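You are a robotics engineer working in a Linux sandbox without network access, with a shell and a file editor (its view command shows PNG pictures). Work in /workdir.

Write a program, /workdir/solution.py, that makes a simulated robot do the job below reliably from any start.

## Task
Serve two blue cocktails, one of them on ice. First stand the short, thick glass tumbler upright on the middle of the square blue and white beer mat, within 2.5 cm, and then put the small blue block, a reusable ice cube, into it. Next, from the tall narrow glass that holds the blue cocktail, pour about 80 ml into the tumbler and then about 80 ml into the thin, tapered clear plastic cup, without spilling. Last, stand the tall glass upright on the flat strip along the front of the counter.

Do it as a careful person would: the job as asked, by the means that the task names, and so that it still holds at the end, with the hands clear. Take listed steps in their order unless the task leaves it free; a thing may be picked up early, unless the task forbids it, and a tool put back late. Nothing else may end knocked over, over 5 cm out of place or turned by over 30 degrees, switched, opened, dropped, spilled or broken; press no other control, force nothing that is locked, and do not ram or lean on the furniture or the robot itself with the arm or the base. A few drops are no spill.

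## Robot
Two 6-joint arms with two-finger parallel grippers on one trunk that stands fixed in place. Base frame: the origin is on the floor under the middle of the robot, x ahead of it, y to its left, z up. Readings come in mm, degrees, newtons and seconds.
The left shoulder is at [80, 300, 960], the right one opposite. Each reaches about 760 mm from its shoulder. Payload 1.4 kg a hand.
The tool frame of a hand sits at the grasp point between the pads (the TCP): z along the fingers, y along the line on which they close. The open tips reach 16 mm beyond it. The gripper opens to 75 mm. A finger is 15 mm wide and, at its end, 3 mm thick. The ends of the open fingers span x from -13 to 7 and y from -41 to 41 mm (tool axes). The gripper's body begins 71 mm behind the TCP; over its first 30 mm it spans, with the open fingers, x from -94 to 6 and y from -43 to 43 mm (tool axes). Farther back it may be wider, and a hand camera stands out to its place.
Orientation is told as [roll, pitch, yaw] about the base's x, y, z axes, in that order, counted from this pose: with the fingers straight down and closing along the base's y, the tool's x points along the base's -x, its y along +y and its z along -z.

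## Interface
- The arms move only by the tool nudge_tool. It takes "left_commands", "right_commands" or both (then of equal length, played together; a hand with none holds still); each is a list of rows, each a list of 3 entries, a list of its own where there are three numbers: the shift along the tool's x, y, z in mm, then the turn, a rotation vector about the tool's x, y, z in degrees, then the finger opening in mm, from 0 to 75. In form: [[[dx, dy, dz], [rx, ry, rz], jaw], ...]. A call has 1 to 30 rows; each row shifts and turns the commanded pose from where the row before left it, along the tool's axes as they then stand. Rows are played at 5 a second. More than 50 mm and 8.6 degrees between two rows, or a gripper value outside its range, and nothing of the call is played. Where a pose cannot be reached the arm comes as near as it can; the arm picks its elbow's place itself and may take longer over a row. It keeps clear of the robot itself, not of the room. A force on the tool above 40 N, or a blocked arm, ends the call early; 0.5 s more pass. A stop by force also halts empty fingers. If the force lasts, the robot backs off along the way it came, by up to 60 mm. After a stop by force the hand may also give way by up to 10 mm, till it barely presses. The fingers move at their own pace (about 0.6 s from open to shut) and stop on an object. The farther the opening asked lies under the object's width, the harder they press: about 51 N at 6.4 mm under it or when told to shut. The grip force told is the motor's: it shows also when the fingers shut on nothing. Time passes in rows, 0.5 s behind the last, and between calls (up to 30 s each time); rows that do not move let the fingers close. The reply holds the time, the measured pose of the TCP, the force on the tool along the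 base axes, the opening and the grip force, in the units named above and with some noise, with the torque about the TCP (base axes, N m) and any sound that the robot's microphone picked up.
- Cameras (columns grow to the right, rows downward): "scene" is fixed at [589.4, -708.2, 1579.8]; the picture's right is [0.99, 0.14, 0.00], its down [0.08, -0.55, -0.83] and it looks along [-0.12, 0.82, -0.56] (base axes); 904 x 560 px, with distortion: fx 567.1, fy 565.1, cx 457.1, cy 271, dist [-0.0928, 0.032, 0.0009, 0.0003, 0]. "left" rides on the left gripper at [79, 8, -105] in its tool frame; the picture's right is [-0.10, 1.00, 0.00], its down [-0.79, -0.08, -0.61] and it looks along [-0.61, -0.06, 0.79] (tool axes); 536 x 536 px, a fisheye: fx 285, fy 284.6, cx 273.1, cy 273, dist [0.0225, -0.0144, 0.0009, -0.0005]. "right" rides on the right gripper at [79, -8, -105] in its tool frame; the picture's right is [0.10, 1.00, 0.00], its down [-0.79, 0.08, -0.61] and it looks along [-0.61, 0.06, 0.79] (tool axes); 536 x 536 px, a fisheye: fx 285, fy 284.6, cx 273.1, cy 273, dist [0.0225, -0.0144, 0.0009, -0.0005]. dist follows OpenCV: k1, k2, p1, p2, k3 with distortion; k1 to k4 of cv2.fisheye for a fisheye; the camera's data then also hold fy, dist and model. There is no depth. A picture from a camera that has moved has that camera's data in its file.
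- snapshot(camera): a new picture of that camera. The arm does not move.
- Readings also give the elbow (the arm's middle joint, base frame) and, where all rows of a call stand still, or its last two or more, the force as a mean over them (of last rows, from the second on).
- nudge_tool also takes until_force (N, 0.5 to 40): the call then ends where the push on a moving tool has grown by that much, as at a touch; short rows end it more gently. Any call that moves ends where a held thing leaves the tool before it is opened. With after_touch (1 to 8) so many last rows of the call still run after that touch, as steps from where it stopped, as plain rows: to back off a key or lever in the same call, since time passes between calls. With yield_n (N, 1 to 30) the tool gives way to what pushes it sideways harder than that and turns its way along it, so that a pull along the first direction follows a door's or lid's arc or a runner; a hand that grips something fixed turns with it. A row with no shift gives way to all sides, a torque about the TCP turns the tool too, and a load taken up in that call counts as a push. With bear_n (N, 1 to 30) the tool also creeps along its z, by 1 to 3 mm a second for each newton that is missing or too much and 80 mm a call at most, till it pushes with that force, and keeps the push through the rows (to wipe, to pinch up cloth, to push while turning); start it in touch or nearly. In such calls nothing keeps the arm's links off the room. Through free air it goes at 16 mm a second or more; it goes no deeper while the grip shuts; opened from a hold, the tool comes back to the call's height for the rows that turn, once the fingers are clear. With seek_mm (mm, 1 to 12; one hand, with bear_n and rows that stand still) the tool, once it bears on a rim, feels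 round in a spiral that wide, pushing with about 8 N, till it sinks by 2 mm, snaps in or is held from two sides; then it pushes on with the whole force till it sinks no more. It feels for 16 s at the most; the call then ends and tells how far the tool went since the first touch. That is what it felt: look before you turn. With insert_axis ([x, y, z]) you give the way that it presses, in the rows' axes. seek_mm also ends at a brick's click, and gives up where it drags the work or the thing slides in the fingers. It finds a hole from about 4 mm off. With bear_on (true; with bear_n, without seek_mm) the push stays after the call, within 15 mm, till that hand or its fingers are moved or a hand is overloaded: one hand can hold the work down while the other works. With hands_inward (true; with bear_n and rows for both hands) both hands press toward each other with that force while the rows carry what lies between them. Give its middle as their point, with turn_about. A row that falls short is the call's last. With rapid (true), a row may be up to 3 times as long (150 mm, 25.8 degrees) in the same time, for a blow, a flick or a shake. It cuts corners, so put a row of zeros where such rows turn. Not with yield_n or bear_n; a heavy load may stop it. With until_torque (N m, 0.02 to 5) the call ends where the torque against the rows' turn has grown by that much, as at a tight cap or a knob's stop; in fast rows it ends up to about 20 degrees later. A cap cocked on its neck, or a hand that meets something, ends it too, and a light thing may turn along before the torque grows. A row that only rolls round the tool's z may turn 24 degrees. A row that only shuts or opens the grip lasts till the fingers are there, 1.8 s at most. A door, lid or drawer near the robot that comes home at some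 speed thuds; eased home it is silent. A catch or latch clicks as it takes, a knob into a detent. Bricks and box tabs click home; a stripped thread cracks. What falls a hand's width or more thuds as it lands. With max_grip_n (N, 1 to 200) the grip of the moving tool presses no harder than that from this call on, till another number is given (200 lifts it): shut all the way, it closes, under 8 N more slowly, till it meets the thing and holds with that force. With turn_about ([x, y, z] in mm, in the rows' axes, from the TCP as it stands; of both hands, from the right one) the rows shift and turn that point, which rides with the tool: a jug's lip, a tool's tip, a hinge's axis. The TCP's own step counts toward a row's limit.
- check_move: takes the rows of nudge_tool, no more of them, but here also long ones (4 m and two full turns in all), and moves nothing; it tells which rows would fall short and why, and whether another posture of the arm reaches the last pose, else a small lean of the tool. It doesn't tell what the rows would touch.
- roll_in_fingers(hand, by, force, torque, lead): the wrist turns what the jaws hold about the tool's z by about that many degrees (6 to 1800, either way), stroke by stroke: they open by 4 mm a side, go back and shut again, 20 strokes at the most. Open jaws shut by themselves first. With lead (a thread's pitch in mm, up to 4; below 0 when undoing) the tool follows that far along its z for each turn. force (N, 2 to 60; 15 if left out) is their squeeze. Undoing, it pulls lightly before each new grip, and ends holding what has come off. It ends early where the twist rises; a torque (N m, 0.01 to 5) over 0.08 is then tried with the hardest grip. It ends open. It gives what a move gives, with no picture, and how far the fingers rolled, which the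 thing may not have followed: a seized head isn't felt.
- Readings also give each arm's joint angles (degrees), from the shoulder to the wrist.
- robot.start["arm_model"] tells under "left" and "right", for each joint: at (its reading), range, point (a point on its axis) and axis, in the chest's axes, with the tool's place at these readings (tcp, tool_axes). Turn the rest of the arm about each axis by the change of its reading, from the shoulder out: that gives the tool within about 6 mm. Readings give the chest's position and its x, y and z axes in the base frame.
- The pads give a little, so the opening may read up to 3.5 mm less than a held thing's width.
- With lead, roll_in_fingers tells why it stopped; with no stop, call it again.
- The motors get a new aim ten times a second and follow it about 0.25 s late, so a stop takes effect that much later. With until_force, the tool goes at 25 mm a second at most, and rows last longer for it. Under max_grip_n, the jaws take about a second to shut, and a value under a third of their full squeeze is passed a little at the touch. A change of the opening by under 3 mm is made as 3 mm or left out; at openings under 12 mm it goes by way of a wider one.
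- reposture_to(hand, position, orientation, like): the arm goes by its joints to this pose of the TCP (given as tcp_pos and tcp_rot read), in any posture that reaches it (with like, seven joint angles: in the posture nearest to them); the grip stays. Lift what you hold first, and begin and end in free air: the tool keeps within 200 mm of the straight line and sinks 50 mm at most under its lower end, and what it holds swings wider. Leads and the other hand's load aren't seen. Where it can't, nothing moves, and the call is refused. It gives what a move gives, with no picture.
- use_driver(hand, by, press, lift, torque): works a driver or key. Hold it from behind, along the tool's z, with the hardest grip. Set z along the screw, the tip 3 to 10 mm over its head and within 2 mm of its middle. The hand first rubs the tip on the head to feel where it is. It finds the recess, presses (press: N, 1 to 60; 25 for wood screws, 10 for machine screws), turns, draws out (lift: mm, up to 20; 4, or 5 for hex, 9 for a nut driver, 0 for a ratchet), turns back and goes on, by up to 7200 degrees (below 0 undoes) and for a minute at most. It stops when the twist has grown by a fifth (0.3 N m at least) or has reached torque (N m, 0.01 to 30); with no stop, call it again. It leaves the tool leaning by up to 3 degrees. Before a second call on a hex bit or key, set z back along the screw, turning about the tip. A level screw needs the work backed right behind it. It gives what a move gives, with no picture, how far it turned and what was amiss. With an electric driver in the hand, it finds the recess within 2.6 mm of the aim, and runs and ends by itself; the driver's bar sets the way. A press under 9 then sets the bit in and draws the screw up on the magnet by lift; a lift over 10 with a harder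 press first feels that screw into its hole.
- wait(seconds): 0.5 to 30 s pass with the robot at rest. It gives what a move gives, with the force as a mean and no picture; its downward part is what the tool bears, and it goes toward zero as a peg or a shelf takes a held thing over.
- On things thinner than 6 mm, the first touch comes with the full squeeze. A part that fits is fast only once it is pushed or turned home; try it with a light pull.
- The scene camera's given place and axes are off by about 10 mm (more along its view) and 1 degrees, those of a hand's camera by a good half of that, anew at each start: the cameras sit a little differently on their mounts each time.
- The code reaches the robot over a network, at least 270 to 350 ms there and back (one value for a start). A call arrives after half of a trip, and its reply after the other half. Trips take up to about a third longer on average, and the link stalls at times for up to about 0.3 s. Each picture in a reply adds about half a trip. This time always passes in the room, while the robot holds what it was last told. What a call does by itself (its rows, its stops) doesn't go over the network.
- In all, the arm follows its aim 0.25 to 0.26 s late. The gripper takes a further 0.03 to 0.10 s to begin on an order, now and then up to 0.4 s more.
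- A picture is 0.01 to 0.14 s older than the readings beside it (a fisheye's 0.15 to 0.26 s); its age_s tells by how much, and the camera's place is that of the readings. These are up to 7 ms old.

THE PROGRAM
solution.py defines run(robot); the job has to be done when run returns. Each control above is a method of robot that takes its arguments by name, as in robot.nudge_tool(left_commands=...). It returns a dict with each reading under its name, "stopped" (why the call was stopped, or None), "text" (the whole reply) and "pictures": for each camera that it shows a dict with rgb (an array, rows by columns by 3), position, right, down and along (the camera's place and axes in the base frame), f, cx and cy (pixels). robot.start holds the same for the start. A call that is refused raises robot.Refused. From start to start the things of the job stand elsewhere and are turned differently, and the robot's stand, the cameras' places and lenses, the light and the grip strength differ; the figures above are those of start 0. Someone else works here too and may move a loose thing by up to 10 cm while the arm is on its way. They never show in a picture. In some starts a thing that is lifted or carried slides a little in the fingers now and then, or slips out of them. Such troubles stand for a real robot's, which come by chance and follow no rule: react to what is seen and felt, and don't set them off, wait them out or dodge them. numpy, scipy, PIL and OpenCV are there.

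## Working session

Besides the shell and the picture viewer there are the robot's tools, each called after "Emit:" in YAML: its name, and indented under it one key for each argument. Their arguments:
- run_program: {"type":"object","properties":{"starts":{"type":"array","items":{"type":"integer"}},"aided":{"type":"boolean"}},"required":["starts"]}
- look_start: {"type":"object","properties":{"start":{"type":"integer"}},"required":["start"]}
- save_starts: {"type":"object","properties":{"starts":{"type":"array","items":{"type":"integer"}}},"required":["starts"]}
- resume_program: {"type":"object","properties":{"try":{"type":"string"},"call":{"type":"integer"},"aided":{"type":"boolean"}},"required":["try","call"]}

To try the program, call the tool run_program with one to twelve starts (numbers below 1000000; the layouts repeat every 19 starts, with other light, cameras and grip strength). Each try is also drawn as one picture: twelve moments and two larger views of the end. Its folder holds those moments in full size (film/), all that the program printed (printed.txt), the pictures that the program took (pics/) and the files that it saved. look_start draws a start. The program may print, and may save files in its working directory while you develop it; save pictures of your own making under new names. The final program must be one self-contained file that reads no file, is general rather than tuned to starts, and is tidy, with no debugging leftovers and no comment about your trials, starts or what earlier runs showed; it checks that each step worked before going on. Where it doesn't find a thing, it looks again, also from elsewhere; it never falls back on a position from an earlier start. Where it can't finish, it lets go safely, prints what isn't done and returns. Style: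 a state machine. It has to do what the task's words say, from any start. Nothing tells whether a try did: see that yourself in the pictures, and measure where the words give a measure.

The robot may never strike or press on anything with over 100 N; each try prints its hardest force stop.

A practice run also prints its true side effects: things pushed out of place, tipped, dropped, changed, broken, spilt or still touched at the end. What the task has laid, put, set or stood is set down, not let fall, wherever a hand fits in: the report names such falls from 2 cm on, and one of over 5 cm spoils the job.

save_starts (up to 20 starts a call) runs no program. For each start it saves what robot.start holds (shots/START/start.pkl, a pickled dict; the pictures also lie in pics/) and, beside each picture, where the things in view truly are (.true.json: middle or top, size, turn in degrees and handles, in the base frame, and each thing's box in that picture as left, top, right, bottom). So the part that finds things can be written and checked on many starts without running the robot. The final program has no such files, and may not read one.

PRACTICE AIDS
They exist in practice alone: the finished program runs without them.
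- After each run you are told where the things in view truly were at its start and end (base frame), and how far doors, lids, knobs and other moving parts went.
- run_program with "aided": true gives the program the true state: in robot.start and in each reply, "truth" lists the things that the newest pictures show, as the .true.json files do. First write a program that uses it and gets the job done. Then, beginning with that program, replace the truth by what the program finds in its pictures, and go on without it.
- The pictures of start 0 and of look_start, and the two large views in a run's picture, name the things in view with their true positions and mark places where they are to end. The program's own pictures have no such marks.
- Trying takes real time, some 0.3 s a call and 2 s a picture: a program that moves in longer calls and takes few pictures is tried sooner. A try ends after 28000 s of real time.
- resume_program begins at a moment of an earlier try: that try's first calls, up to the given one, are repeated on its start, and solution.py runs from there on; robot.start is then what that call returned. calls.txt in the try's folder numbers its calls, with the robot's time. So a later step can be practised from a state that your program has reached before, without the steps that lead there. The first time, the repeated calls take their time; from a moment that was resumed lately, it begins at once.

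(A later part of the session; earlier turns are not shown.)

```bash
cd /workdir && python3 - <<'E'
import glob,os,json,numpy as np
run='runs/016_start5018'
calls=[l.split() for l in open(run+'/calls.txt')]
snaps=[c for c in calls if c[-1]=='snapshot']
allf=[f for f in sorted(glob.glob(run+'/pics/*.png')) if not os.path.basename(f).startswith('000')]
along=np.array([[0.10,1.0,0.0],[-0.79,0.08,-0.61],[-0.61,0.06,0.79]]).T; u,_,vt=np.linalg.svd(along); A0=u@vt; p0=np.array([79,-8,-105.])
for c,f in zip(snaps,allf):
    if 265<float(c[1])<520:
        if 'scene' in f: print(c[0],c[1],'scene',end='; '); continue
        j=json.load(open(f[:-4]+'.json')); A=np.array([j['right'],j['down'],j['along']]).T@A0.T
        print(c[0],c[1],os.path.basename(f)[:3],(np.array(j['position'])-A@p0).round().astype(int).tolist(),end='; ')
E
echo; sed -n 164,173p runs/016_start5018/calls.txt | tr '\n' ';'; echo; python3 dev/replay.py runs/016_start5018 130 | awk '{printf "%s s%s g%s l%s%s%s V%s; ", $1,$3,$5,$7,$8,($9=="tilt"?"":$9),$(NF-1)}'; echo; for s in 5003 5015; do python3 dev/replay.py runs/016_start$s 70 | grep -v "V 0" | awk '{printf "%s V%s%s; ", $1,$(NF-1),$NF}'; echo; done
```

```text
120 273.3 149 [537, -399, 1105]; 122 277.8 151 [551, -402, 1153]; 124 282.8 153 [571, -446, 1143]; 126 287.1 155 [552, -399, 1116]; 127 288.2 scene; 129 295.6 158 [527, -51, 1035]; 136 313.2 166 [486, -94, 1137]; 137 314.0 scene; 140 318.6 170 [479, -51, 1143]; 143 323.9 173 [443, -60, 998]; 149 337.1 180 [517, -51, 1050]; 153 350.6 185 [620, -241, 1048]; 155 356.0 187 [528, -393, 1062]; 157 360.6 189 [529, -394, 1094]; 159 365.2 191 [533, -394, 1134]; 161 369.6 194 [534, -396, 1169]; 162 371.2 scene; 164 378.5 197 [517, -61, 1047]; 174 407.6 208 [643, -396, 1095]; 176 412.2 211 [538, -400, 1115]; 178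 416.7 213 [537, -400, 1156]; 180 421.2 215 [536, -400, 1188]; 182 425.7 217 [536, -399, 1221]; 183 427.2 scene; 185 434.7 220 [517, -53, 1054]; 195 462.2 231 [522, -16, 1160]; 196 462.9 scene; 199 466.9 235 [479, -55, 1143]; 202 472.3 238 [425, -52, 996]; 208 485.6 244 [493, -40, 1028]; 211 495.9 248 [582, -376, 1111]; 213 501.0 250 [536, -399, 1099]; 
164 378.5 s snapshot;165 382.5 s nudge_tool;166 385.5 s nudge_tool;167 388.2 s nudge_tool;168 391.2 s nudge_tool;169 394.7 s nudge_tool;170 395.8 s reposture_to;171 397.2 s wait;172 402.3 s nudge_tool;173 407.2 s nudge_tool;
mount s[-3.6 g3. l V3.; 137 s0.96 g90.1 l[0.2-1.2] V128; 139 s0.94 g90.1 l[0.3-1.2] V0; 141 s0.97 g90.0 l[0.2-1.2] V129; 149 s0.77 g100.8 l[-0.13.] V97; 151 s0.77 g100.7 l[-0.23.] V92; 153 s0.82 g103.4 l[0.7-0.3] V0; 155 s0.76 g103.1 l[0.8-0. V101; 158 s0.83 g102.9 l[0.11.1] V93; 244 s0.87 g86.1 l[0.2-1.8] V92; 248 s0.96 g87.1 l[0.3-1.2] V0; 250 s0.91 g87.0 l[0.3-1.1] V97; 257 s0.93 g88.6 l[-0.91.2] V53; 260 s0.92 g88.7 l[-0.81.3] V46; 
mount V0.8-10.3]; 108 V220(0.63); 115 V198(0.47); 117 V202(0.54); 126 V145(0.47); 130 V137(0.49); 138 V121(0.64); 142 V242(0.11); 151 V58(0.68); 156 V58(0.65); 163 V41(0.65); 166 V41(0.57); 
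mount V-2.]; 100 V37(0.91); 107 V183(0.49); 109 V184(0.50); 118 V33(0.67); 122 V34(0.64); 130 V107(0.49); 134 V109(0.49); 143 V57(0.77); 148 V57(0.74); 155 V30(1.03); 158 V30(0.96); 
```

```bash
cd /workdir && python3 - <<'E'
from PIL import Image, ImageDraw
n=[141,149,155,173,180,187,197,208,220,244]
im=Image.new('RGB',(5*300,2*400))
for i,k in enumerate(n):
    a=Image.open(f'runs/016_start5018/pics/{k:03d}_right.png').crop((110,0,440,440)).resize((300,400)); ImageDraw.Draw(a).text((3,3),str(k),fill='red'); im.paste(a,(i%5*300,i//5*400))
im.save('/tmp/a.png')
E
```

```text
(no output)
```

View /tmp/a.png

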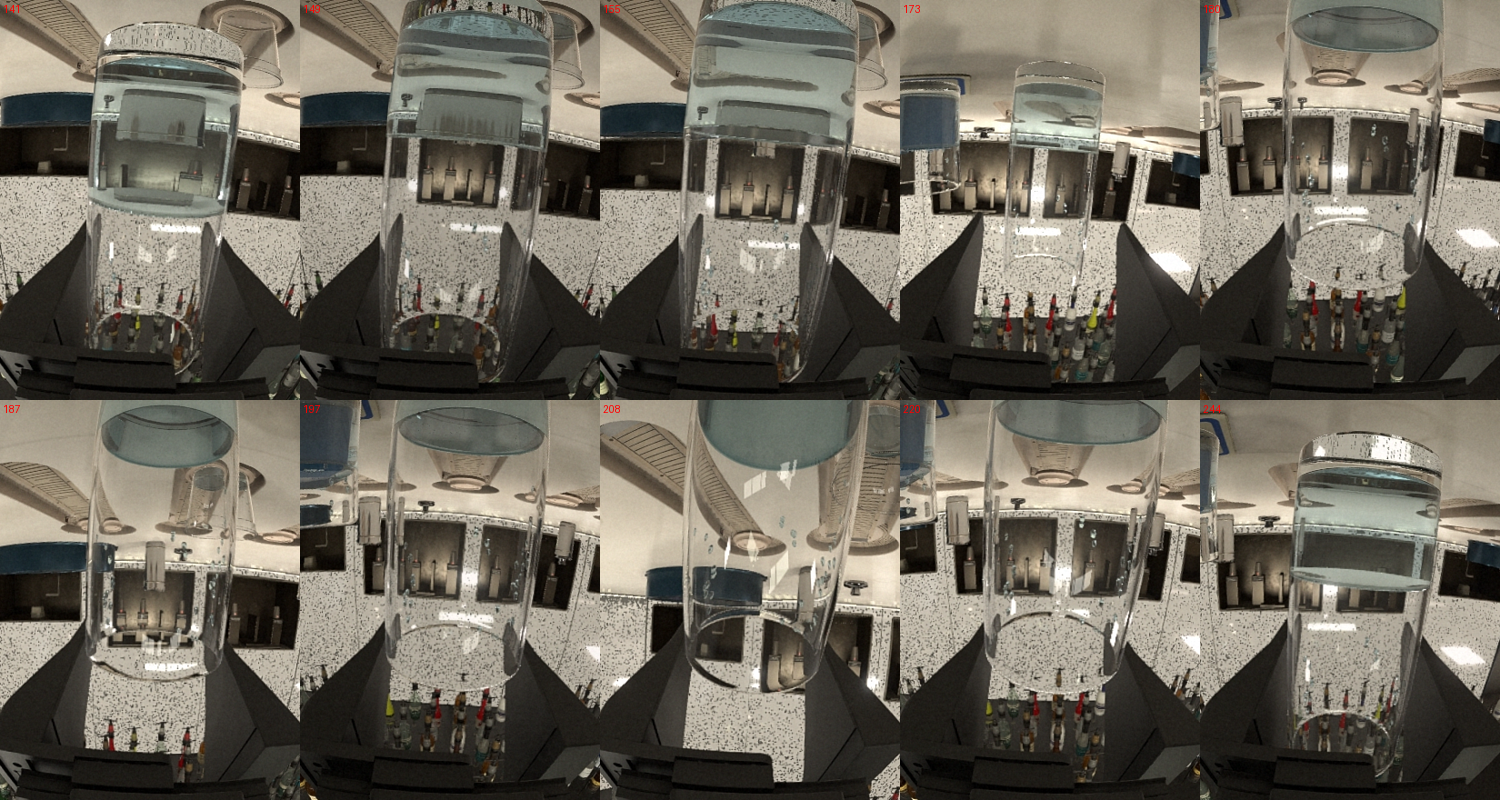

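```bash
cd /workdir && cp solution.py /tmp/sol_016.py && python3 - <<'E'
p='src/i_level.py'; s=open(p).read()
s=s.replace('''    def follow(self, curves, foot, axes):
        """For curves on the glass: how well an edge runs along each, and how much bluer it is below than above."""
''','''    def follow(self, curves, foot, axes, unseen=0.0):
        """For curves on the glass: how well an edge runs along each, and how much bluer it is below than above.

        A part of a curve that lies beyond the picture's top counts as an edge of strength `unseen`.
        """
''')
s=s.replace('''        return edges.mean(-1), np.clip(steps / 0.15, -1, 1).mean(-1)
''','''        shown = pixels[..., 1] > 0
        return np.where(shown, edges, unseen).mean(-1), (shown * np.clip(steps / 0.15, -1, 1)).mean(-1)
''')
s=s.replace("self.follow(glass_curves(eyes), feet[:, None], axes[:, None])","self.follow(glass_curves(eyes), feet[:, None], axes[:, None], unseen=0.4)")
open(p,'w').write(s)
E
cat src/*.py > /tmp/sol_new.py; awk 'length>120' /tmp/sol_new.py
cat > dev/cmpseat.py <<'E'
"""cmpseat.py RUNS: the glass's seat by the old and the new build, where it is in the right hand"""
import sys,glob,json,os,numpy as np
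sys.dont_write_bytecode=True
from PIL import Image
import importlib.util
def mod(p):
    sp=importlib.util.spec_from_file_location('s',p); m=importlib.util.module_from_spec(sp); sp.loader.exec_module(m); return m
o,m=mod('/tmp/sol_016.py'),mod('/tmp/sol_new.py')
def pic(f):
    j=json.load(open(f[:-4]+'.json')); j['rgb']=np.array(Image.open(f).convert('RGB')); return j
along=np.array([[0.10,1.0,0.0],[-0.79,0.08,-0.61],[-0.61,0.06,0.79]]).T; u,_,vt=np.linalg.svd(along); A0=u@vt; p0=np.array([79,-8,-105.])
for arg in sys.argv[1:]:
    run,_,ns=arg.partition(':'); fs=sorted(glob.glob(run+'/pics/*right.png'))
    v=m.View(pic(fs[1])); v.position,v.axes=p0,A0
    sh,tw,sc=m.find_mount(v,75.); p1,A1=p0+sh,A0@tw
    ax=m.attitude(0,75.); fresh=m.Load('glass',(-88*m.UP)@ax,ax.T,75.); out=[]
    for f in fs:
        n=int(os.path.basename(f)[:3])
        if str(n) not in ns.split(','): continue
        v=m.View(pic(f)); v.position,v.axes=p1,A1
        out.append('%d: '%n+' / '.join('%.2f g%.0f l%.0f'%(s,-l.foot@l.axes[:,2],l.lean()[1]) for l,s in (k.seat_of_glass(v,fresh) for k in (o,m))))
    print(run[-4:],' | '.join(out),flush=True)
E
python3 dev/cmpseat.py runs/016_start5018:141,149,151,155,158,180,185,187,189,191,194,197,208,211,213,215,217,220,244
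```

```text
5018 141: 0.98 g90 l-1 / 0.98 g90 l-1 | 149: 0.58 g84 l-3 / 0.65 g105 l-5 | 151: 0.65 g106 l-5 / 0.71 g106 l-5 | 155: 0.69 g109 l-8 / 0.71 g109 l-8 | 158: 0.64 g111 l-8 / 0.67 g111 l-8 | 180: 0.41 g81 l1 / 0.52 g145 l-9 | 185: 0.35 g119 l0 / 0.51 g145 l-2 | 187: 0.46 g112 l-1 / 0.51 g112 l-1 | 189: 0.48 g112 l-1 / 0.54 g113 l-1 | 191: 0.50 g112 l-0 / 0.55 g112 l-0 | 194: 0.49 g113 l0 / 0.55 g112 l0 | 197: 0.46 g81 l-6 / 0.51 g146 l-5 | 208: 0.37 g146 l-13 / 0.56 g146 l-13 | 211: 0.41 g84 l-3 / 0.54 g145 l-15 | 213: 0.44 g149 l-12 / 0.54 g145 l-15 | 215: 0.45 g146 l-14 / 0.52 g146 l-14 | 217: 0.45 g81 l-11 / 0.51 g146 l-14 | 220: 0.45 g148 l-13 / 0.51 g148 l-11 | 244: 0.94 g87 l-1 / 0.95 g87 l-1
```

```bash
cd /workdir && python3 - <<'E'
import pickle,glob,numpy as np,sys
sys.path.insert(0,'dev')
for f in sorted(glob.glob('runs/01[234]_*/log.pkl')):
    try: log=pickle.load(open(f,'rb'))
    except Exception as e: continue
    rows=[]
    for a,r in zip(log,log[1:]):
        if 'hands' not in r or r['call']!='nudge_tool' or a['call']!='snapshot': continue
        H=r['hands']['right']; l=H['load']
        if l and l[0]=='glass' and r['right_grip_width']<70 and r['right_grip_width']>1: rows.append((-l[1]@l[2][:,2],r['right_grip_width']-l[4]))
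    if not rows: continue
    a=np.array(rows); far=a[a[:,0]>97]
    print(f[5:18],'n',len(a),'dw near %.2f..%.2f'%(a[a[:,0]<=97,1].min(),a[a[:,0]<=97,1].max()),'far',[(int(g),round(float(w),1)) for g,w in far][:5]) if len(far) or '014' in f[:9] else 0
E
```

```text
012_start1003 n 21 dw near -1.20..0.00 far [(98, -1.7), (97, -1.7), (97, -1.7)]
012_start15/l n 24 dw near -1.50..0.00 far [(99, -1.9), (99, -1.9), (99, -1.9), (99, -1.9), (99, -1.9)]
013_start2014 n 24 dw near -1.70..0.00 far [(102, -1.7), (98, -1.7)]
013_start2028 n 23 dw near -2.80..0.00 far [(97, -2.8), (97, -2.8), (97, -2.8), (97, -2.8)]
013_start2030 n 18 dw near -0.90..0.00 far [(98, -0.6), (98, -0.6), (98, -0.6), (98, -0.6), (98, -0.6)]
013_start2031 n 15 dw near 0.00..0.00 far [(97, 0.3), (97, 0.3), (98, 0.3), (98, 0.3), (98, 0.3)]
014_start3002 n 15 dw near 0.00..0.00 far []
014_start3004 n 19 dw near -1.60..0.00 far []
014_start3005 n 15 dw near -0.20..0.00 far []
014_start3008 n 29 dw near -0.40..0.00 far [(98, -1.1), (98, -1.1), (100, -1.1), (100, -1.5), (100, -1.5)]
014_start3010 n 15 dw near -0.20..0.00 far []
014_start3012 n 15 dw near -0.20..0.00 far []
014_start3014 n 17 dw near -1.80..0.00 far []
014_start3016 n 18 dw near -2.20..0.00 far []
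014_start3017 n 16 dw near 0.00..0.00 far []
014_start3018 n 28 dw near 0.00..0.30 far [(98, 0.3), (103, 0.3), (103, 0.3), (103, 0.3), (103, 0.3)]
014_start3019 n 20 dw near -2.30..0.00 far [(99, -2.3), (99, -2.3)]
014_start3020 n 26 dw near -1.40..0.00 far [(118, -0.2)]
```

```bash
cd /workdir && python3 - <<'E'
import json,numpy as np,glob,pickle
for s in (5018,5015,5003):
    j=json.load(open(f'runs/016_start{s}/pics/000_right.json')); print(s,{k:np.round(v,2).tolist() if not isinstance(v,str) else v for k,v in j.items() if k in('position','along','right')})
for s in (1,2,5):
    d=pickle.load(open(f'shots/{s}/start.pkl','rb')); print(d['right_tcp_pos'],d['right_tcp_rot'],np.round(d['pictures']['right']['position'],1))
E
cat > dev/farseat.py <<'E'
import sys,glob,json,os,numpy as np
sys.dont_write_bytecode=True
exec(open('/workdir/dev/cmpseat.py').read().split('for arg in')[0])
U=float(sys.argv[1]); f0=m.CloseUp.follow; m.CloseUp.follow=lambda s,c,f,a,unseen=0.:f0(s,c,f,a,U if unseen else 0.)
for arg in sys.argv[2:]:
    run,_,ns=arg.partition(':'); fs=sorted(glob.glob(run+'/pics/*right.png'))
    v=m.View(pic(fs[1])); v.position,v.axes=p0,A0
    sh,tw,sc=m.find_mount(v,75.); p1,A1=p0+sh,A0@tw
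    ax=m.attitude(0,75.); fresh=m.Load('glass',(-88*m.UP)@ax,ax.T,75.)
    for f in fs:
        n=int(os.path.basename(f)[:3])
        if str(n) not in ns.split(','): continue
        v=m.View(pic(f)); v.position,v.axes=p1,A1; c=m.CloseUp(v)
        r=[c.locate(fresh._replace(foot=fresh.foot-k*fresh.axes[:,2]),np.array([9,4,1.5,1.5,6])) for k in (0,18,36,54)]
        print(run[-4:],n,' | '.join('%.2f g%.0f l%.0f f%.0f'%(s,-l.foot@l.axes[:,2],l.lean()[1],l.foot@np.cross([0,1,0],l.axes[:,2])) for l,s in r),flush=True)
E
(python3 dev/farseat.py 0.55 runs/016_start5018:141,149,155,180,185,187,189,194 > /tmp/f1.txt & python3 dev/farseat.py 0.55 runs/016_start5018:197,208,211,215,220,244 runs/015_start4010:211,218 > /tmp/f2.txt; wait); cat /tmp/f1.txt /tmp/f2.txt
```

```text
5018 {'position': [227.0, -306.8, 988.9], 'right': [-0.1, 0.99, 0.0], 'along': [0.61, 0.07, -0.79]}
5015 {'position': [227.7, -309.8, 988.8], 'right': [-0.1, 1.0, -0.01], 'along': [0.62, 0.05, -0.78]}
5003 {'position': [228.5, -309.1, 988.4], 'right': [-0.1, 1.0, -0.01], 'along': [0.62, 0.06, -0.78]}
[300.2, -243.6, 884.8] [0.5, -0.3, 0.0] [ 220.4 -252.7  989. ]
[306.5, -298.4, 884.2] [0.2, -0.2, 0.4] [ 227.2 -307.3  989. ]
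[307.2, -302.1, 884.5] [-0.3, -0.4, 0.0] [ 227.5 -308.6  988.6]
5018 141 0.98 g90 l-1 f-5 | 0.98 g90 l-1 f-5 | 0.97 g90 l-1 f-4 | 0.53 g159 l-5 f4
5018 149 0.58 g84 l-3 f-6 | 0.67 g105 l-5 f-7 | 0.66 g105 l-5 f-7 | 0.56 g158 l-8 f1
5018 155 0.52 g82 l-2 f3 | 0.73 g109 l-8 f-6 | 0.73 g109 l-8 f-6 | 0.56 g153 l-8 f-6
5018 180 0.41 g81 l1 f0 | 0.48 g122 l-5 f-5 | 0.56 g144 l-9 f5 | 0.59 g147 l-8 f-1
5018 185 0.46 g119 l-0 f-4 | 0.46 g119 l0 f-4 | 0.59 g145 l-2 f0 | 0.59 g145 l-2 f-1
5018 187 0.52 g112 l-1 f-2 | 0.53 g112 l-0 f-2 | 0.51 g130 l1 f-1 | 0.57 g146 l-1 f-1
5018 189 0.56 g113 l-1 f-0 | 0.56 g113 l-0 f-0 | 0.55 g116 l3 f-1 | 0.59 g146 l-0 f-3
5018 194 0.57 g112 l1 f-2 | 0.57 g115 l2 f1 | 0.57 g116 l3 f1 | 0.59 g147 l0 f-3
5018 197 0.46 g81 l-6 f2 | 0.49 g123 l-5 f-3 | 0.58 g146 l-5 f-2 | 0.59 g147 l-5 f-2
5018 208 0.29 g105 l-3 f-4 | 0.42 g124 l-6 f-6 | 0.64 g146 l-13 f3 | 0.64 g147 l-12 f1
5018 211 0.41 g84 l-3 f-2 | 0.51 g128 l-13 f0 | 0.51 g130 l-11 f-1 | 0.60 g149 l-12 f-2
5018 215 0.36 g81 l-12 f-3 | 0.48 g127 l-13 f-1 | 0.50 g132 l-11 f-2 | 0.60 g146 l-14 f1
5018 220 0.38 g85 l-12 f1 | 0.43 g118 l-12 f0 | 0.60 g144 l-16 f4 | 0.59 g148 l-11 f0
5018 244 0.95 g87 l-1 f-4 | 0.95 g87 l-1 f-4 | 0.49 g143 l-4 f3 | 0.49 g143 l-4 f2
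4010 211 0.83 g94 l15 f-4 | 0.83 g94 l15 f-4 | 0.71 g99 l8 f10 | 0.41 g133 l-7 f-1
4010 218 0.80 g96 l17 f-5 | 0.79 g95 l17 f-5 | 0.61 g106 l17 f9 | 0.40 g150 l-9 f6
```

```bash
cd /workdir && cat runs/01[1234]_*/notes.txt | grep "seat glass" | awk '{print $5}' | python3 -c "
import sys,numpy as np
a=np.array([float(x) for x in sys.stdin]); print(len(a),np.sort(a)[:25])"; grep "seat glass 0.[0-6]" runs/01[1234]_*/notes.txt | cut -c6-150 | head -20
```

```text
446 [0.42 0.44 0.46 0.46 0.48 0.49 0.64 0.66 0.66 0.67 0.67 0.7  0.71 0.72
 0.72 0.73 0.74 0.74 0.74 0.74 0.75 0.75 0.76 0.76 0.76]
013_start2028/notes.txt:#192 t405   seat glass 0.49 shift [ 5.7  1.1 -8.5] slid 28.1 lean [-0.5 -3.3  0. ]
013_start2028/notes.txt:#194 t410   seat glass 0.66 shift [ 4.8  0.5 -9.6] slid 28.5 lean [-0.1 -4.   0. ]
013_start2028/notes.txt:#196 t414   seat glass 0.66 shift [-0.1 -0.1 -0. ] slid 28.5 lean [-0.  -3.9  0. ]
013_start2028/notes.txt:#198 t419   seat glass 0.67 shift [-0.   0.1  0.1] slid 28.4 lean [-0.1 -3.9  0. ]
013_start2028/notes.txt:#201 t426   seat glass 0.64 shift [ 0.2 -0.3  0.2] slid 28.3 lean [ 0.1 -3.8  0. ]
014_start3008/notes.txt:#164 t391   seat glass 0.67 shift [ 4.1 -1.  -5.2] slid 11.8 lean [ 0.6  9.8 -0. ]
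014_start3008/notes.txt:#171 t414   seat glass 0.46 shift [ 0.3  1.7 -9.4] slid 8.1 lean [-0.1  2.9  0. ]
014_start3008/notes.txt:#173 t419   seat glass 0.42 shift [ 0.5  1.4 -6.8] slid 8.5 lean [ 0.3  4.1 -0. ]
014_start3008/notes.txt:#175 t423   seat glass 0.44 shift [ 0.4  1.  -2.2] slid 10.5 lean [ 0.2  6.2 -0. ]
014_start3008/notes.txt:#177 t427   seat glass 0.46 shift [ 0.2  1.2 -5.4] slid 8.7 lean [ 0.2  4.8 -0. ]
014_start3008/notes.txt:#180 t433   seat glass 0.48 shift [ 0.2  1.8 -5.4] slid 8.7 lean [-0.1  5.3  0. ]
```

```bash
cd /workdir && cp /tmp/src_015/i_level.py src/i_level.py && cat src/*.py | diff - /tmp/sol_016.py && cd dev && python3 - <<'E'
from util import *
import glob
m=module(); E={'lift':[], 'down':[], 'let_go':[]}
for f in sorted(glob.glob('/workdir/runs/01[34]_*/log.pkl')):
    log=pickle.load(open(f,'rb'))
    class R: start=log[0]
    st=dict(log[0]); 
    arm=m.Arm(st['arm_model']['right'],np.array(st['chest position']),-1)
    for r,nx in zip(log,log[1:]):
        if r['call']!='nudge_tool' or 'right_commands' not in r['kw'] or 'hands' not in nx: continue
        H=nx['hands']['right']; l=r['hands']['right']['load']
        if not l or l[0]!='glass' or r['right_grip_width']>70 or r['right_grip_width']<1 or r['stopped']: continue
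        from scipy.spatial.transform import Rotation as Ro
        read=np.array(r['right_tcp_pos']),Ro.from_euler('xyz',r['right_tcp_rot'],degrees=True).as_matrix()@m.FINGERS_DOWN
        p=arm.pose(arm.posture(*read)[0]+H['offsets'][:6])[0]+H['offsets'][6:]; e=p[2]-H['aim'][0][2]; t=r['tag'].split('/')[-1]
        k={'pick':'lift','stand_at':'down','let_go':'let_go'}.get(t)
        if k: E[k].append(e)
for k,v in E.items(): print(k,len(v),'tool above aim',np.percentile(v,[0,5,50,95,100]).round(1))
E
```

```text
lift 30 tool above aim [ 5.7  6.8  9.6 12.9 14.9]
down 84 tool above aim [-2.1 -1.2  1.3  3.8  6.2]
let_go 29 tool above aim [ 5.6  5.9  8.2 11.2 12.7]
```

```bash
cd /workdir && cat src/*.py | cmp - solution.py && cmp solution.py /tmp/sol_016.py && wc -l src/*.py && ls runs | tail -20
```

```text
   80 src/a_head.py
   88 src/b_view.py
  295 src/c_shapes.py
   54 src/d_fingers.py
   76 src/e_arm.py
  239 src/f_hand.py
  115 src/g_map.py
  225 src/h_plan.py
  147 src/i_level.py
  277 src/j_crew.py
  326 src/k_job.py
 1922 total
015_start4016
015_start4018
015_start4020
015_start4022
015_start4024
015_start4025
015_start4027
015_start4028
016_start5000
016_start5002
016_start5003
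016_start5005
016_start5007
016_start5009
016_start5011
016_start5012
016_start5014
016_start5015
016_start5017
016_start5018
```

```bash
cd /workdir && cat src/j_crew.py
```

```text
# ---------------------------------------------------------------- looking, taking and setting down

class Crew:
    """The two hands and the scene camera, with what they do for more than one step of the job."""

    HELD_WIDTHS = {"tumbler": (SHUT, 14.0), "cube": (39.0, 50.0), "glass": (55.0, 67.0)}
    FAINT, CLEAR = 0.55, 0.72   # how well a thing must show where it is expected, and elsewhere

    def __init__(self, robot):
        self.hands = [Hand(robot, "left", 1), Hand(robot, "right", -1)]
        self.scene = SceneCamera(robot)
        self.world = Map([self.scene, *self.hands])
        self.planner = Planner(self.world)
        self.hand = self.hands[1]   # the one at work; the other is parked
        self.weights = {name: shape.weight for name, shape in SHAPES.items()}
        self.origin = None          # where its load stood

    # -- going about

    @staticmethod
    def rest(hand):
        return np.array([311.0, 367.0 * hand.side, 1075.0]), attitude(15 * hand.side, 25)

    def go(self, pose):
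        hand = self.hand
        if np.linalg.norm(pose[0] - hand.aim[0]) + 100 * np.linalg.norm(pose[1] - hand.aim[1]) < 0.5:
            return
        if hand.load:
            hand.move(self.planner.route(hand, pose), 110.0, 25.0, weight=self.weights[hand.load.name])
            self.check_hold()
        else:
            hand.move(self.planner.route(hand, pose), 170.0, 35.0, weight=0.0, trim=np.zeros(6))

    def park(self):
        self.go(self.rest(self.hand))

    def use(self, hand):
        if hand is not self.hand:
            self.park()
            self.hand = hand

    # -- looking

    def sightings(self, view, name, region, expected=None):
        """Where a thing may show in a region of a view, the likeliest first, but not where another one stands."""
        places, shape, clean = self.world.places, SHAPES[name], copy.copy(view)
        others = places.keys() - {name, "mat"}
        clean.usable = view.usable.copy()
        for other in others - {"cube"}:
            ring = view.project(places[other][:3] + SHAPES[other].outline(None)[0])
            cv2.polylines(clean.usable, [np.rint(ring).astype(np.int32)], True, 0, 5)
            if name == "mat":
                clean.hide(view.project(places[other][:3] + 0.9 * SHAPES[other].hull()), 0)

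        def has_room(place):
            return all(flat_distance(place, places[k]) > shape.radius + SHAPES[k].radius - 22 for k in others)

        lifts, leeway = (shape.lifts, 30) if view.fisheye else ((0,), 55 if shape.height < 50 else 35)
        return [sighting for sighting in find(clean, shape, region, lifts, leeway, expected)
                if name == "mat" or has_room(sighting.place)]

    def accept(self, view, name, sightings, least):
        """Enters the first sighting on the map that shows well enough and can be true. Returns whether one did."""
        return any(sighting.score >= least and self.world.absorb(view, name, sighting) for sighting in sightings)

    def spot(self, view, name, region, least, expected=None):
        return self.accept(view, name, self.sightings(view, name, region, expected), least)

    def update(self, view, name):
        """Seeks a thing where the map has it, then farther off. Returns whether it was found."""
        place = self.world.places[name].copy()
        return (self.spot(view, name, around(place, min(25 + 2 * self.world.doubt(name), 70)), self.FAINT, place)
                or self.spot(view, name, around(place, 130), self.CLEAR))

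    def glance(self):
        """Brings the map up to date from the scene camera. The cup is too faint for that."""
        view = self.scene.look()
        for name in SHAPES:
            if name != "cup" and name in self.world.places:
                self.update(view, name)
            elif name != "cup" and name not in self.world.confirmed:
                self.spot(view, name, WORK_AREA, 0.6)
        return view

    def observe(self, wanted=None):
        """Takes a picture with the hand at work and notes all that shows well. Returns it and the names found."""
        hand, world, found = self.hand, self.world, set()
        world.loosen(hand, 0.12)
        view = hand.look()
        position, axes = hand.pose()
        for name in [name for name in SHAPES if name in world.places]:
            shape = SHAPES[name]
            share, distance, slope = self.planner.sights(hand, position[None], axes[None], name, world.places[name])
            shows = share > 0.6 and distance < shape.farthest_view - 10 and slope > shape.lowest_view
            if (shows or name == wanted) and self.update(view, name):
                found.add(name)
        world.confirmed |= found
        return view, found

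    def inspect(self, name, near):
        """Looks at a thing from about a pose and, if it doesn't show, again from elsewhere. Returns the view."""
        for higher in (0, 70, 140):
            pose, cost = self.planner.vantage(self.hand, name, self.world.places[name], raised(near, higher))
            if cost < np.inf:
                self.go(pose)
                view, found = self.observe(name)
                if name in found:
                    return view
            self.glance()
        self.world.forget(name)
        raise Setback(f"the {name} can't be seen where it stood")

    def close_in(self, name, near):
        """Looks at a thing from about the pose that near() gives for it, till it is found where it was."""
        for _ in range(4):
            before = self.world.top(name)
            view = self.inspect(name, near())
            if flat_distance(before, self.world.top(name)) < 25:
                return view
        raise Setback(f"the {name} doesn't stay put")

    def search(self, name, scene):
        """Looks for a thing from above: where the map has it, where the scene camera suggests, then all over."""
        shape, world, looked = SHAPES[name], self.world, []
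        level = COUNTER + shape.foot
        guesses = [world.places[name].copy()] if name in world.places else []
        guesses += shape.candidates(scene, WORK_AREA, np.array([level]), 3)
        guesses += list(np.stack(combinations((690, 480), (-200, 0, 200, -400, 400), [level], [0]), 1))
        for guess in guesses:
            if all(flat_distance(guess, done) > 70 for done in looked):
                looked.append(guess)
                if self.look_for(name, guess):
                    world.confirmed.add(name)
                    return
        raise Setback(f"the {name} can't be found")

    def look_for(self, name, guess):
        """Looks towards a place, and again from elsewhere while a thing shows faintly. Returns whether it is found."""
        for higher in (0, 50, 50):
            options = [(*self.planner.vantage(hand, name, guess, raised(hand.aim, higher)), hand)
                       for hand in ([self.hand] if self.hand.load else self.hands)]
            pose, cost, hand = min(options, key=lambda option: option[1] + (option[2] is not self.hand))
            if cost == np.inf:
                break
            self.use(hand)
            self.go(pose)
            view, found = self.observe()
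            if name in found:
                return True
            self.world.forget(name)
            sightings = self.sightings(view, name, WORK_AREA)
            if self.accept(view, name, sightings, self.CLEAR):
                return True
            if not sightings or sightings[0].score < self.FAINT:
                break
            guess = np.r_[sightings[0].place[:2], guess[2], sightings[0].place[3]]
        return False

    # -- taking and setting down

    def check_hold(self):
        if self.hand.lost_load():
            raise Setback(f"the {self.hand.load.name} slipped out")

    def find_seat(self, view):
        """Notes how the load sits in the fingers, from a view of the hand's camera. Returns whether it showed."""
        hand = self.hand
        load, score = SEATS[hand.load.name](hand.masked(hand.in_tool_axes(view), hand.width(), None), hand.load)
        if score > 0.53:
            hand.load, hand.centre = load, load.centre()
        return score > 0.53

    def choose_grasp(self, hands, name, onward):
        grasp = self.planner.grasp(hands, name, onward)
        if not grasp:
            raise Setback(f"the {name} can't be taken")
        return grasp

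    def last_look(self, name):
        """Where a thing just before the open fingers stands, or None if it isn't about where the map has it."""
        hand, place = self.hand, self.world.places[name]
        if name == "glass":
            view, (position, axes) = hand.in_tool_axes(hand.look()), hand.pose()
            load = Load(name, (place[:3] - position) @ axes, axes.T, GLASS_PITCH)
            load, score = CloseUp(view).locate(load, np.array([4, 6, 6, 2, 2.0]))
            seen = position + axes @ (load.foot + GLASS_GRIP * load.axes[:, 2])
            return np.r_[seen[:2], place[2:]] if score > 0.52 else None
        view, found = self.observe()
        if name not in found and fit(view, SHAPES[name], self.world.places[name]).score < 0.4:
            return None
        return self.world.places[name]

    def approach(self, name, onward):
        """Brings a hand to where it is ready to take a thing, and makes sure of the thing. Returns the grasp."""
        def ready():
            grasp = self.choose_grasp(self.hands, name, onward)
            self.use(grasp.hand)
            grasp.hand.grip(OPENINGS[name])
            return grasp.ready

        for _ in range(3):
            self.close_in(name, ready)
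            grasp, planned = self.choose_grasp([self.hand], name, onward), self.world.top(name)
            self.go(grasp.ready)
            self.hand.settle()
            place = self.last_look(name)
            if place is not None and flat_distance(place, planned) < 12:
                self.world.places[name] = place
                return grasp._replace(pose=(grasp.pose[0] + self.world.top(name) - planned, grasp.pose[1]))
        raise Setback(f"the {name} doesn't show before the fingers")

    def pick(self, name, onward):
        """Takes a thing and lifts it, with a grasp from which the job can go on (see Planner.grasp)."""
        grasp, world = self.approach(name, onward), self.world
        hand, (narrowest, widest) = grasp.hand, self.HELD_WIDTHS[name]
        try:
            hand.move([grasp.pose], speed=60.0)
            hand.settle(tries=2)
            position, axes = hand.pose()
            width = hand.grip(0.0)
            if not narrowest < width < widest:
                raise Setback(f"the fingers missed the {name}")
        except Setback:
            hand.grip(OPENINGS[name])
            hand.move([grasp.ready], speed=60.0)
            raise
        foot = (world.places[name][:3] - position) @ axes
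        foot[1] = grasp.load.foot[1]
        hand.load = grasp.load._replace(foot=foot, width=width, seat=foot)
        hand.centre = hand.load.centre()
        self.origin = world.places.pop(name)[:3]
        world.loosen(hand, 0.2)
        hand.move([raised(grasp.pose, LIFT)], speed=30.0, weight=self.weights[name])
        self.check_hold()
        self.find_seat(hand.look())
        if hand.holds_badly():
            self.let_go((self.origin - axes @ hand.load.foot, axes))
            raise Setback(f"the {name} slid in the fingers")
        hand.settle(4.0, 2.0, tries=2)

    def stand_at(self, spots, least=0.0):
        """Stands the load on the handiest of some spots, if that is comfortable enough."""
        hand = self.hand
        pose, comfort = self.planner.placing(hand, hand.load, spots)
        if comfort < least:
            raise Setback(f"there is no place for the {hand.load.name}")
        spot = pose[0] + pose[1] @ hand.load.foot
        self.go(raised(pose, LIFT))
        self.find_seat(hand.look())
        axes = hand.load.upright(bearing(pose[1][:, 1]) - 90)
        pose = spot - axes @ hand.load.foot, axes
        for height, tries in ((LIFT, 2), (6, 1)):
            hand.move([raised(pose, height)], speed=40.0)
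            hand.settle(3.0, 1.5, tries)
        self.let_go(pose)

    def carry(self, name, spots):
        """Moves a thing to the handiest of some spots."""
        self.pick(name, lambda hand, load: self.planner.placing(hand, load, spots)[1])
        self.stand_at(spots)

    def let_go(self, pose):
        """Lowers the load onto the counter, on which it stands at this pose of the tool, opens and draws back."""
        hand, name = self.hand, self.hand.load.name
        hand.move([raised(pose, -6)], speed=15.0, weight=0.0, trim=np.zeros(6))
        self.check_hold()
        position, axes = hand.pose()
        hand.grip(OPENINGS[name])
        self.world.put(name, np.r_[position + axes @ hand.load.foot, bearing(axes @ hand.load.axes[:, 0])], 6.0)
        self.unload()
        hand.move([(position, axes), (position + retreat(name, axes), axes)], speed=60.0)

    def unload(self):
        self.hand.load = None
        self.world.loosen(self.hand, 0.2)
```

```bash
cd /workdir && cat src/f_hand.py
```

```text
# ---------------------------------------------------------------- hands

SHUT = 0.8   # fingers that read less than this hold nothing


def blend(poses, marks, at):
    """Poses in between a list of poses that are reached at the given marks."""
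    positions, axes = (np.array(part) for part in zip(*poses))
    leg = np.clip(np.searchsorted(marks, at) - 1, 0, len(poses) - 2)
    share = ((at - marks[leg]) / (marks[leg + 1] - marks[leg]))[:, None]
    turns = Rotation.from_matrix(np.swapaxes(axes[:-1], 1, 2) @ axes[1:]).as_rotvec()
    return (positions[leg] + share * (positions[leg + 1] - positions[leg]),
            axes[leg] @ Rotation.from_rotvec(share * turns[leg]).as_matrix())


def timing(poses, speed, rate):
    """When each of a list of poses is reached, at `speed` mm and `rate` degrees a unit of time."""
    legs = [max(np.linalg.norm(b[0] - a[0]) / speed, np.linalg.norm(turn_vector(a[1].T @ b[1])) / rate, 1e-6)
            for a, b in zip(poses, poses[1:])]
    return np.r_[0, np.cumsum(legs)]


def raised(pose, by):
    return pose[0] + by * UP, pose[1]


class Load(NamedTuple):
    """A thing in the fingers."""
    name: str
    foot: np.ndarray         # the middle of its foot, in tool axes
    axes: np.ndarray         # its own axes, in tool axes
    pitch: float             # the tool's pitch at which it is about upright
    width: float = 0.0       # the opening as read when it was taken
    seat: np.ndarray = None  # its foot when it was taken

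    def hull(self):
        return posed(SHAPES[self.name].hull(), self.foot, self.axes)

    def centre(self):
        return self.foot + 0.36 * SHAPES[self.name].height * self.axes[:, 2]

    def slid(self):
        return float(np.linalg.norm(self.foot - self.seat))

    def lean(self):
        """The turn that would right it while the tool is at its pitch and points along x."""
        return np.degrees(np.cross(attitude(0, self.pitch) @ self.axes[:, 2], UP))

    def upright(self, azimuth):
        """The tool's axes at which it is upright, with the fingers towards `azimuth`."""
        return attitude(azimuth, 0) @ FINGERS_DOWN @ turn(self.lean()) @ attitude(0, self.pitch)

    def tilt(self, axes):
        """How far it is from upright while the tool has these axes."""
        return float(np.degrees(np.arccos(np.clip(axes[2] @ self.axes[:, 2], -1, 1))))


class Hand:
    """One arm with its gripper and camera. Poses are true ones; the arm's flaws are made up for in here.

    Its offsets are the true joint angles less the read ones, followed by a shift of the whole arm.
    """

    ROW = 0.2   # seconds
    HOP = np.outer([0.25, 0.5, 0.75, 1, 0.75, 0.48, 0.25, 0.09, 0], [0, -1.6, -1.6, -1.6, 0, 0])
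    doubt = np.diag([1.0, 1.0, 1.2, 3.0, 3.0, 2.5, 5.0, 5.0, 4.0]) ** 2
    noise = np.array([1.5, 1.5, 0.6])

    def __init__(self, robot, name, side):
        self.robot, self.name, self.side, self.reading = robot, name, side, robot.start
        self.arm = Arm(robot.start["arm_model"][name], np.array(robot.start["chest position"]), side)
        self.offsets = np.zeros(9)
        self.trim = np.zeros(6)   # joint angles that are added to the command against friction
        self.load, self.weight, self.centre = None, 0.0, np.zeros(3)
        self.opening = 75.0
        self.aim = self.command = position, axes = self.read_pose()
        self.blank = view = View(robot.start["pictures"][name])
        self.stated_mount = self.mount = (view.position - position) @ axes, axes.T @ view.axes

    # -- where it is

    def read_pose(self):
        rotation = Rotation.from_euler("xyz", self.reading[self.name + "_tcp_rot"], degrees=True)
        return np.array(self.reading[self.name + "_tcp_pos"], float), rotation.as_matrix() @ FINGERS_DOWN

    def true_pose(self, read, offsets):
        position, axes = self.arm.pose(self.arm.posture(*read)[0] + offsets[:6])
        return position + offsets[6:], axes

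    def pose(self):
        return self.true_pose(self.read_pose(), self.offsets)

    def angles(self, positions, axes):
        """The joint angles that are read at true poses."""
        return self.arm.posture(positions - self.offsets[6:], axes)[0] - self.offsets[:6]

    def correct(self, offsets):
        self.aim = self.true_pose(self.arm.pose(self.angles(*self.aim)), offsets)
        self.offsets = offsets

    def width(self):
        return self.reading[self.name + "_grip_width"]

    def lost_load(self):
        return bool(self.load) and self.width() < SHUT

    def holds_badly(self):
        """Whether the load has slid far in the fingers or is about to slip off them."""
        return self.load.slid() > 18 or abs(self.width() - self.load.width) > min(0.3 * self.load.width, 4)

    def error(self):
        """Shift and turn from where the tool is to where it should be."""
        position, axes = self.pose()
        return self.aim[0] - position, turn_vector(self.aim[1] @ axes.T)

    # -- what it can do

    def ease(self, positions, axes, load):
        angles = self.angles(positions, axes)
        if load:
            angles = angles - self.arm.give(positions, axes, SHAPES[load.name].weight, load.centre())
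        return self.arm.ease(angles)

    def body(self, positions, axes, opening):
        """Middles and radii of balls that stand for the gripper and the forearm, at many poses."""
        points = np.concatenate([both_fingers(FINGER, opening), PALM])
        joints = self.arm.posture(positions, axes)[1]
        elbow, bend = joints[..., 2:3, :], joints[..., 3:4, :]
        forearm = elbow + np.linspace(0, 1, 5)[:, None] * (bend - elbow)
        middles = np.concatenate([posed(np.concatenate([points, BALLS[:, :3]]), positions, axes), forearm], -2)
        return middles, np.r_[np.zeros(len(points)), BALLS[:, 3], np.full(5, 45.0)]

    # -- moving

    def commands(self, positions, axes, weights, trims):
        angles = self.angles(positions, axes) + trims - self.arm.give(positions, axes, weights, self.centre)
        return self.arm.pose(self.arm.within_range(angles))

    def play(self, positions, axes):
        poses = [self.command, *zip(positions, axes)]
        rows = [[((b[0] - a[0]) @ a[1]).tolist(), turn_vector(a[1].T @ b[1]).tolist(), float(self.opening)]
                for a, b in zip(poses, poses[1:])]
        self.reading = self.robot.nudge_tool(**{self.name + "_commands": rows})
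        self.command = poses[-1]
        trouble = self.reading["stopped"] or next((key for key in self.reading if "out of reach" in key), None)
        if trouble:
            self.stay()
            raise Setback(f"the {self.name} hand was stopped: {trouble}")

    def stay(self):
        """Commands the pose where the tool is outright, as a stop leaves the arm with a command of its own."""
        self.aim, self.trim = self.pose(), np.zeros(6)
        self.command = position, axes = self.commands(*self.aim, self.weight, self.trim)
        orientation = Rotation.from_matrix(axes @ FINGERS_DOWN).as_euler("xyz", degrees=True)
        self.reading = self.robot.reposture_to(hand=self.name, position=position.tolist(),
                                               orientation=orientation.tolist(),
                                               like=list(self.reading[self.name + "_joint angles"]))

    def move(self, poses, speed=150.0, rate=30.0, weight=None, trim=None):
        """Goes smoothly through poses while the borne weight and the trim change to the given ones.

        With a heavy load, each call ends in a small hop: coming from above, friction takes from the arm's sag
        instead of adding to it, and the arm isn't taken for blocked.
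        """
        poses = [self.aim, *poses]
        marks = timing(poses, speed * self.ROW, rate * self.ROW)
        weights = np.array([self.weight, self.weight if weight is None else weight])
        trims = np.array([self.trim, self.trim if trim is None else trim])
        length = max(marks[-1] + np.abs(trims[1] - trims[0]).max() / 2 + abs(weights[1] - weights[0]), 1.0)
        calls = int(np.ceil(length / 22))
        count = int(np.ceil(length / calls)) + 3
        paces = np.minimum(np.minimum(np.arange(count), np.arange(count)[::-1]) + 1, 4.0)
        for call in range(calls):
            shares = (call + np.cumsum(np.r_[paces, np.zeros(5)]) / paces.sum()) / calls
            positions, axes = blend(poses, marks, shares * marks[-1])
            weight, trim = np.interp(shares, [0, 1], weights), trims[0] + shares[:, None] * (trims[1] - trims[0])
            hop = weight[-1] > 3 and self.load and self.load.tilt(axes[-1]) < 30
            if hop:
                trim[-len(self.HOP):] += self.HOP
            rows = slice(None if hop else count)
            self.play(*self.commands(positions[rows], axes[rows], weight[rows], trim[rows]))
            self.aim, self.weight, self.trim = (positions[-1], axes[-1]), weight[-1], trim[-1]

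    def settle(self, shift=2.0, angle=1.5, tries=3):
        """Trims the command till the tool is at its aim."""
        for _ in range(tries):
            off, turned = self.error()
            if np.linalg.norm(off) < shift and np.linalg.norm(turned) < angle:
                break
            lag = self.angles(*self.aim) - self.angles(*self.pose())
            self.move([self.aim], trim=np.clip(self.trim + lag, -6, 6))

    def grip(self, opening):
        self.opening = opening
        self.play([self.command[0]], [self.command[1]])
        return self.width()

    # -- looking

    def camera(self, view, offsets):
        position, axes = self.true_pose(view.read_pose, offsets)
        return position + axes @ self.mount[0], axes @ self.mount[1]

    def pixels(self, points):
        """Where points given in tool axes show in the hand's pictures."""
        return self.blank.lens((points - self.mount[0]) @ self.mount[1])

    def masked(self, view, opening, load):
        """A copy of a view of this hand's camera in which the gripper and a load are left out."""
        view = copy.copy(view)
        view.usable = self.blank.usable.copy()
        parts = np.split(both_fingers(FINGER, opening), 2) + [PALM] + ([load.hull()] if load else [])
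        for part in parts:
            view.hide(self.pixels(part))
        return view

    def look(self):
        """A new view from the hand's camera."""
        view = View(self.robot.snapshot(camera=self.name)["pictures"][self.name])
        axes = view.axes @ self.stated_mount[1].T
        view.eye, view.read_pose = self, (view.position - axes @ self.stated_mount[0], axes)
        view.position, view.axes = self.camera(view, self.offsets)
        return self.masked(view, self.width(), self.load)

    def in_tool_axes(self, view):
        """A copy of a view of this hand's camera that is posed in tool axes and has nothing left out."""
        view = copy.copy(view)
        (view.position, view.axes), view.usable = self.mount, self.blank.usable.copy()
        return view

    def calibrate(self):
        """Finds how the camera sits on its mount. Returns whether the fingers showed well enough."""
        self.mount = self.stated_mount
        shift, twist, score = find_mount(self.in_tool_axes(self.look()), self.width())
        if score > 0.5:
            self.mount = self.mount[0] + shift, self.mount[1] @ twist
        return score > 0.5
```

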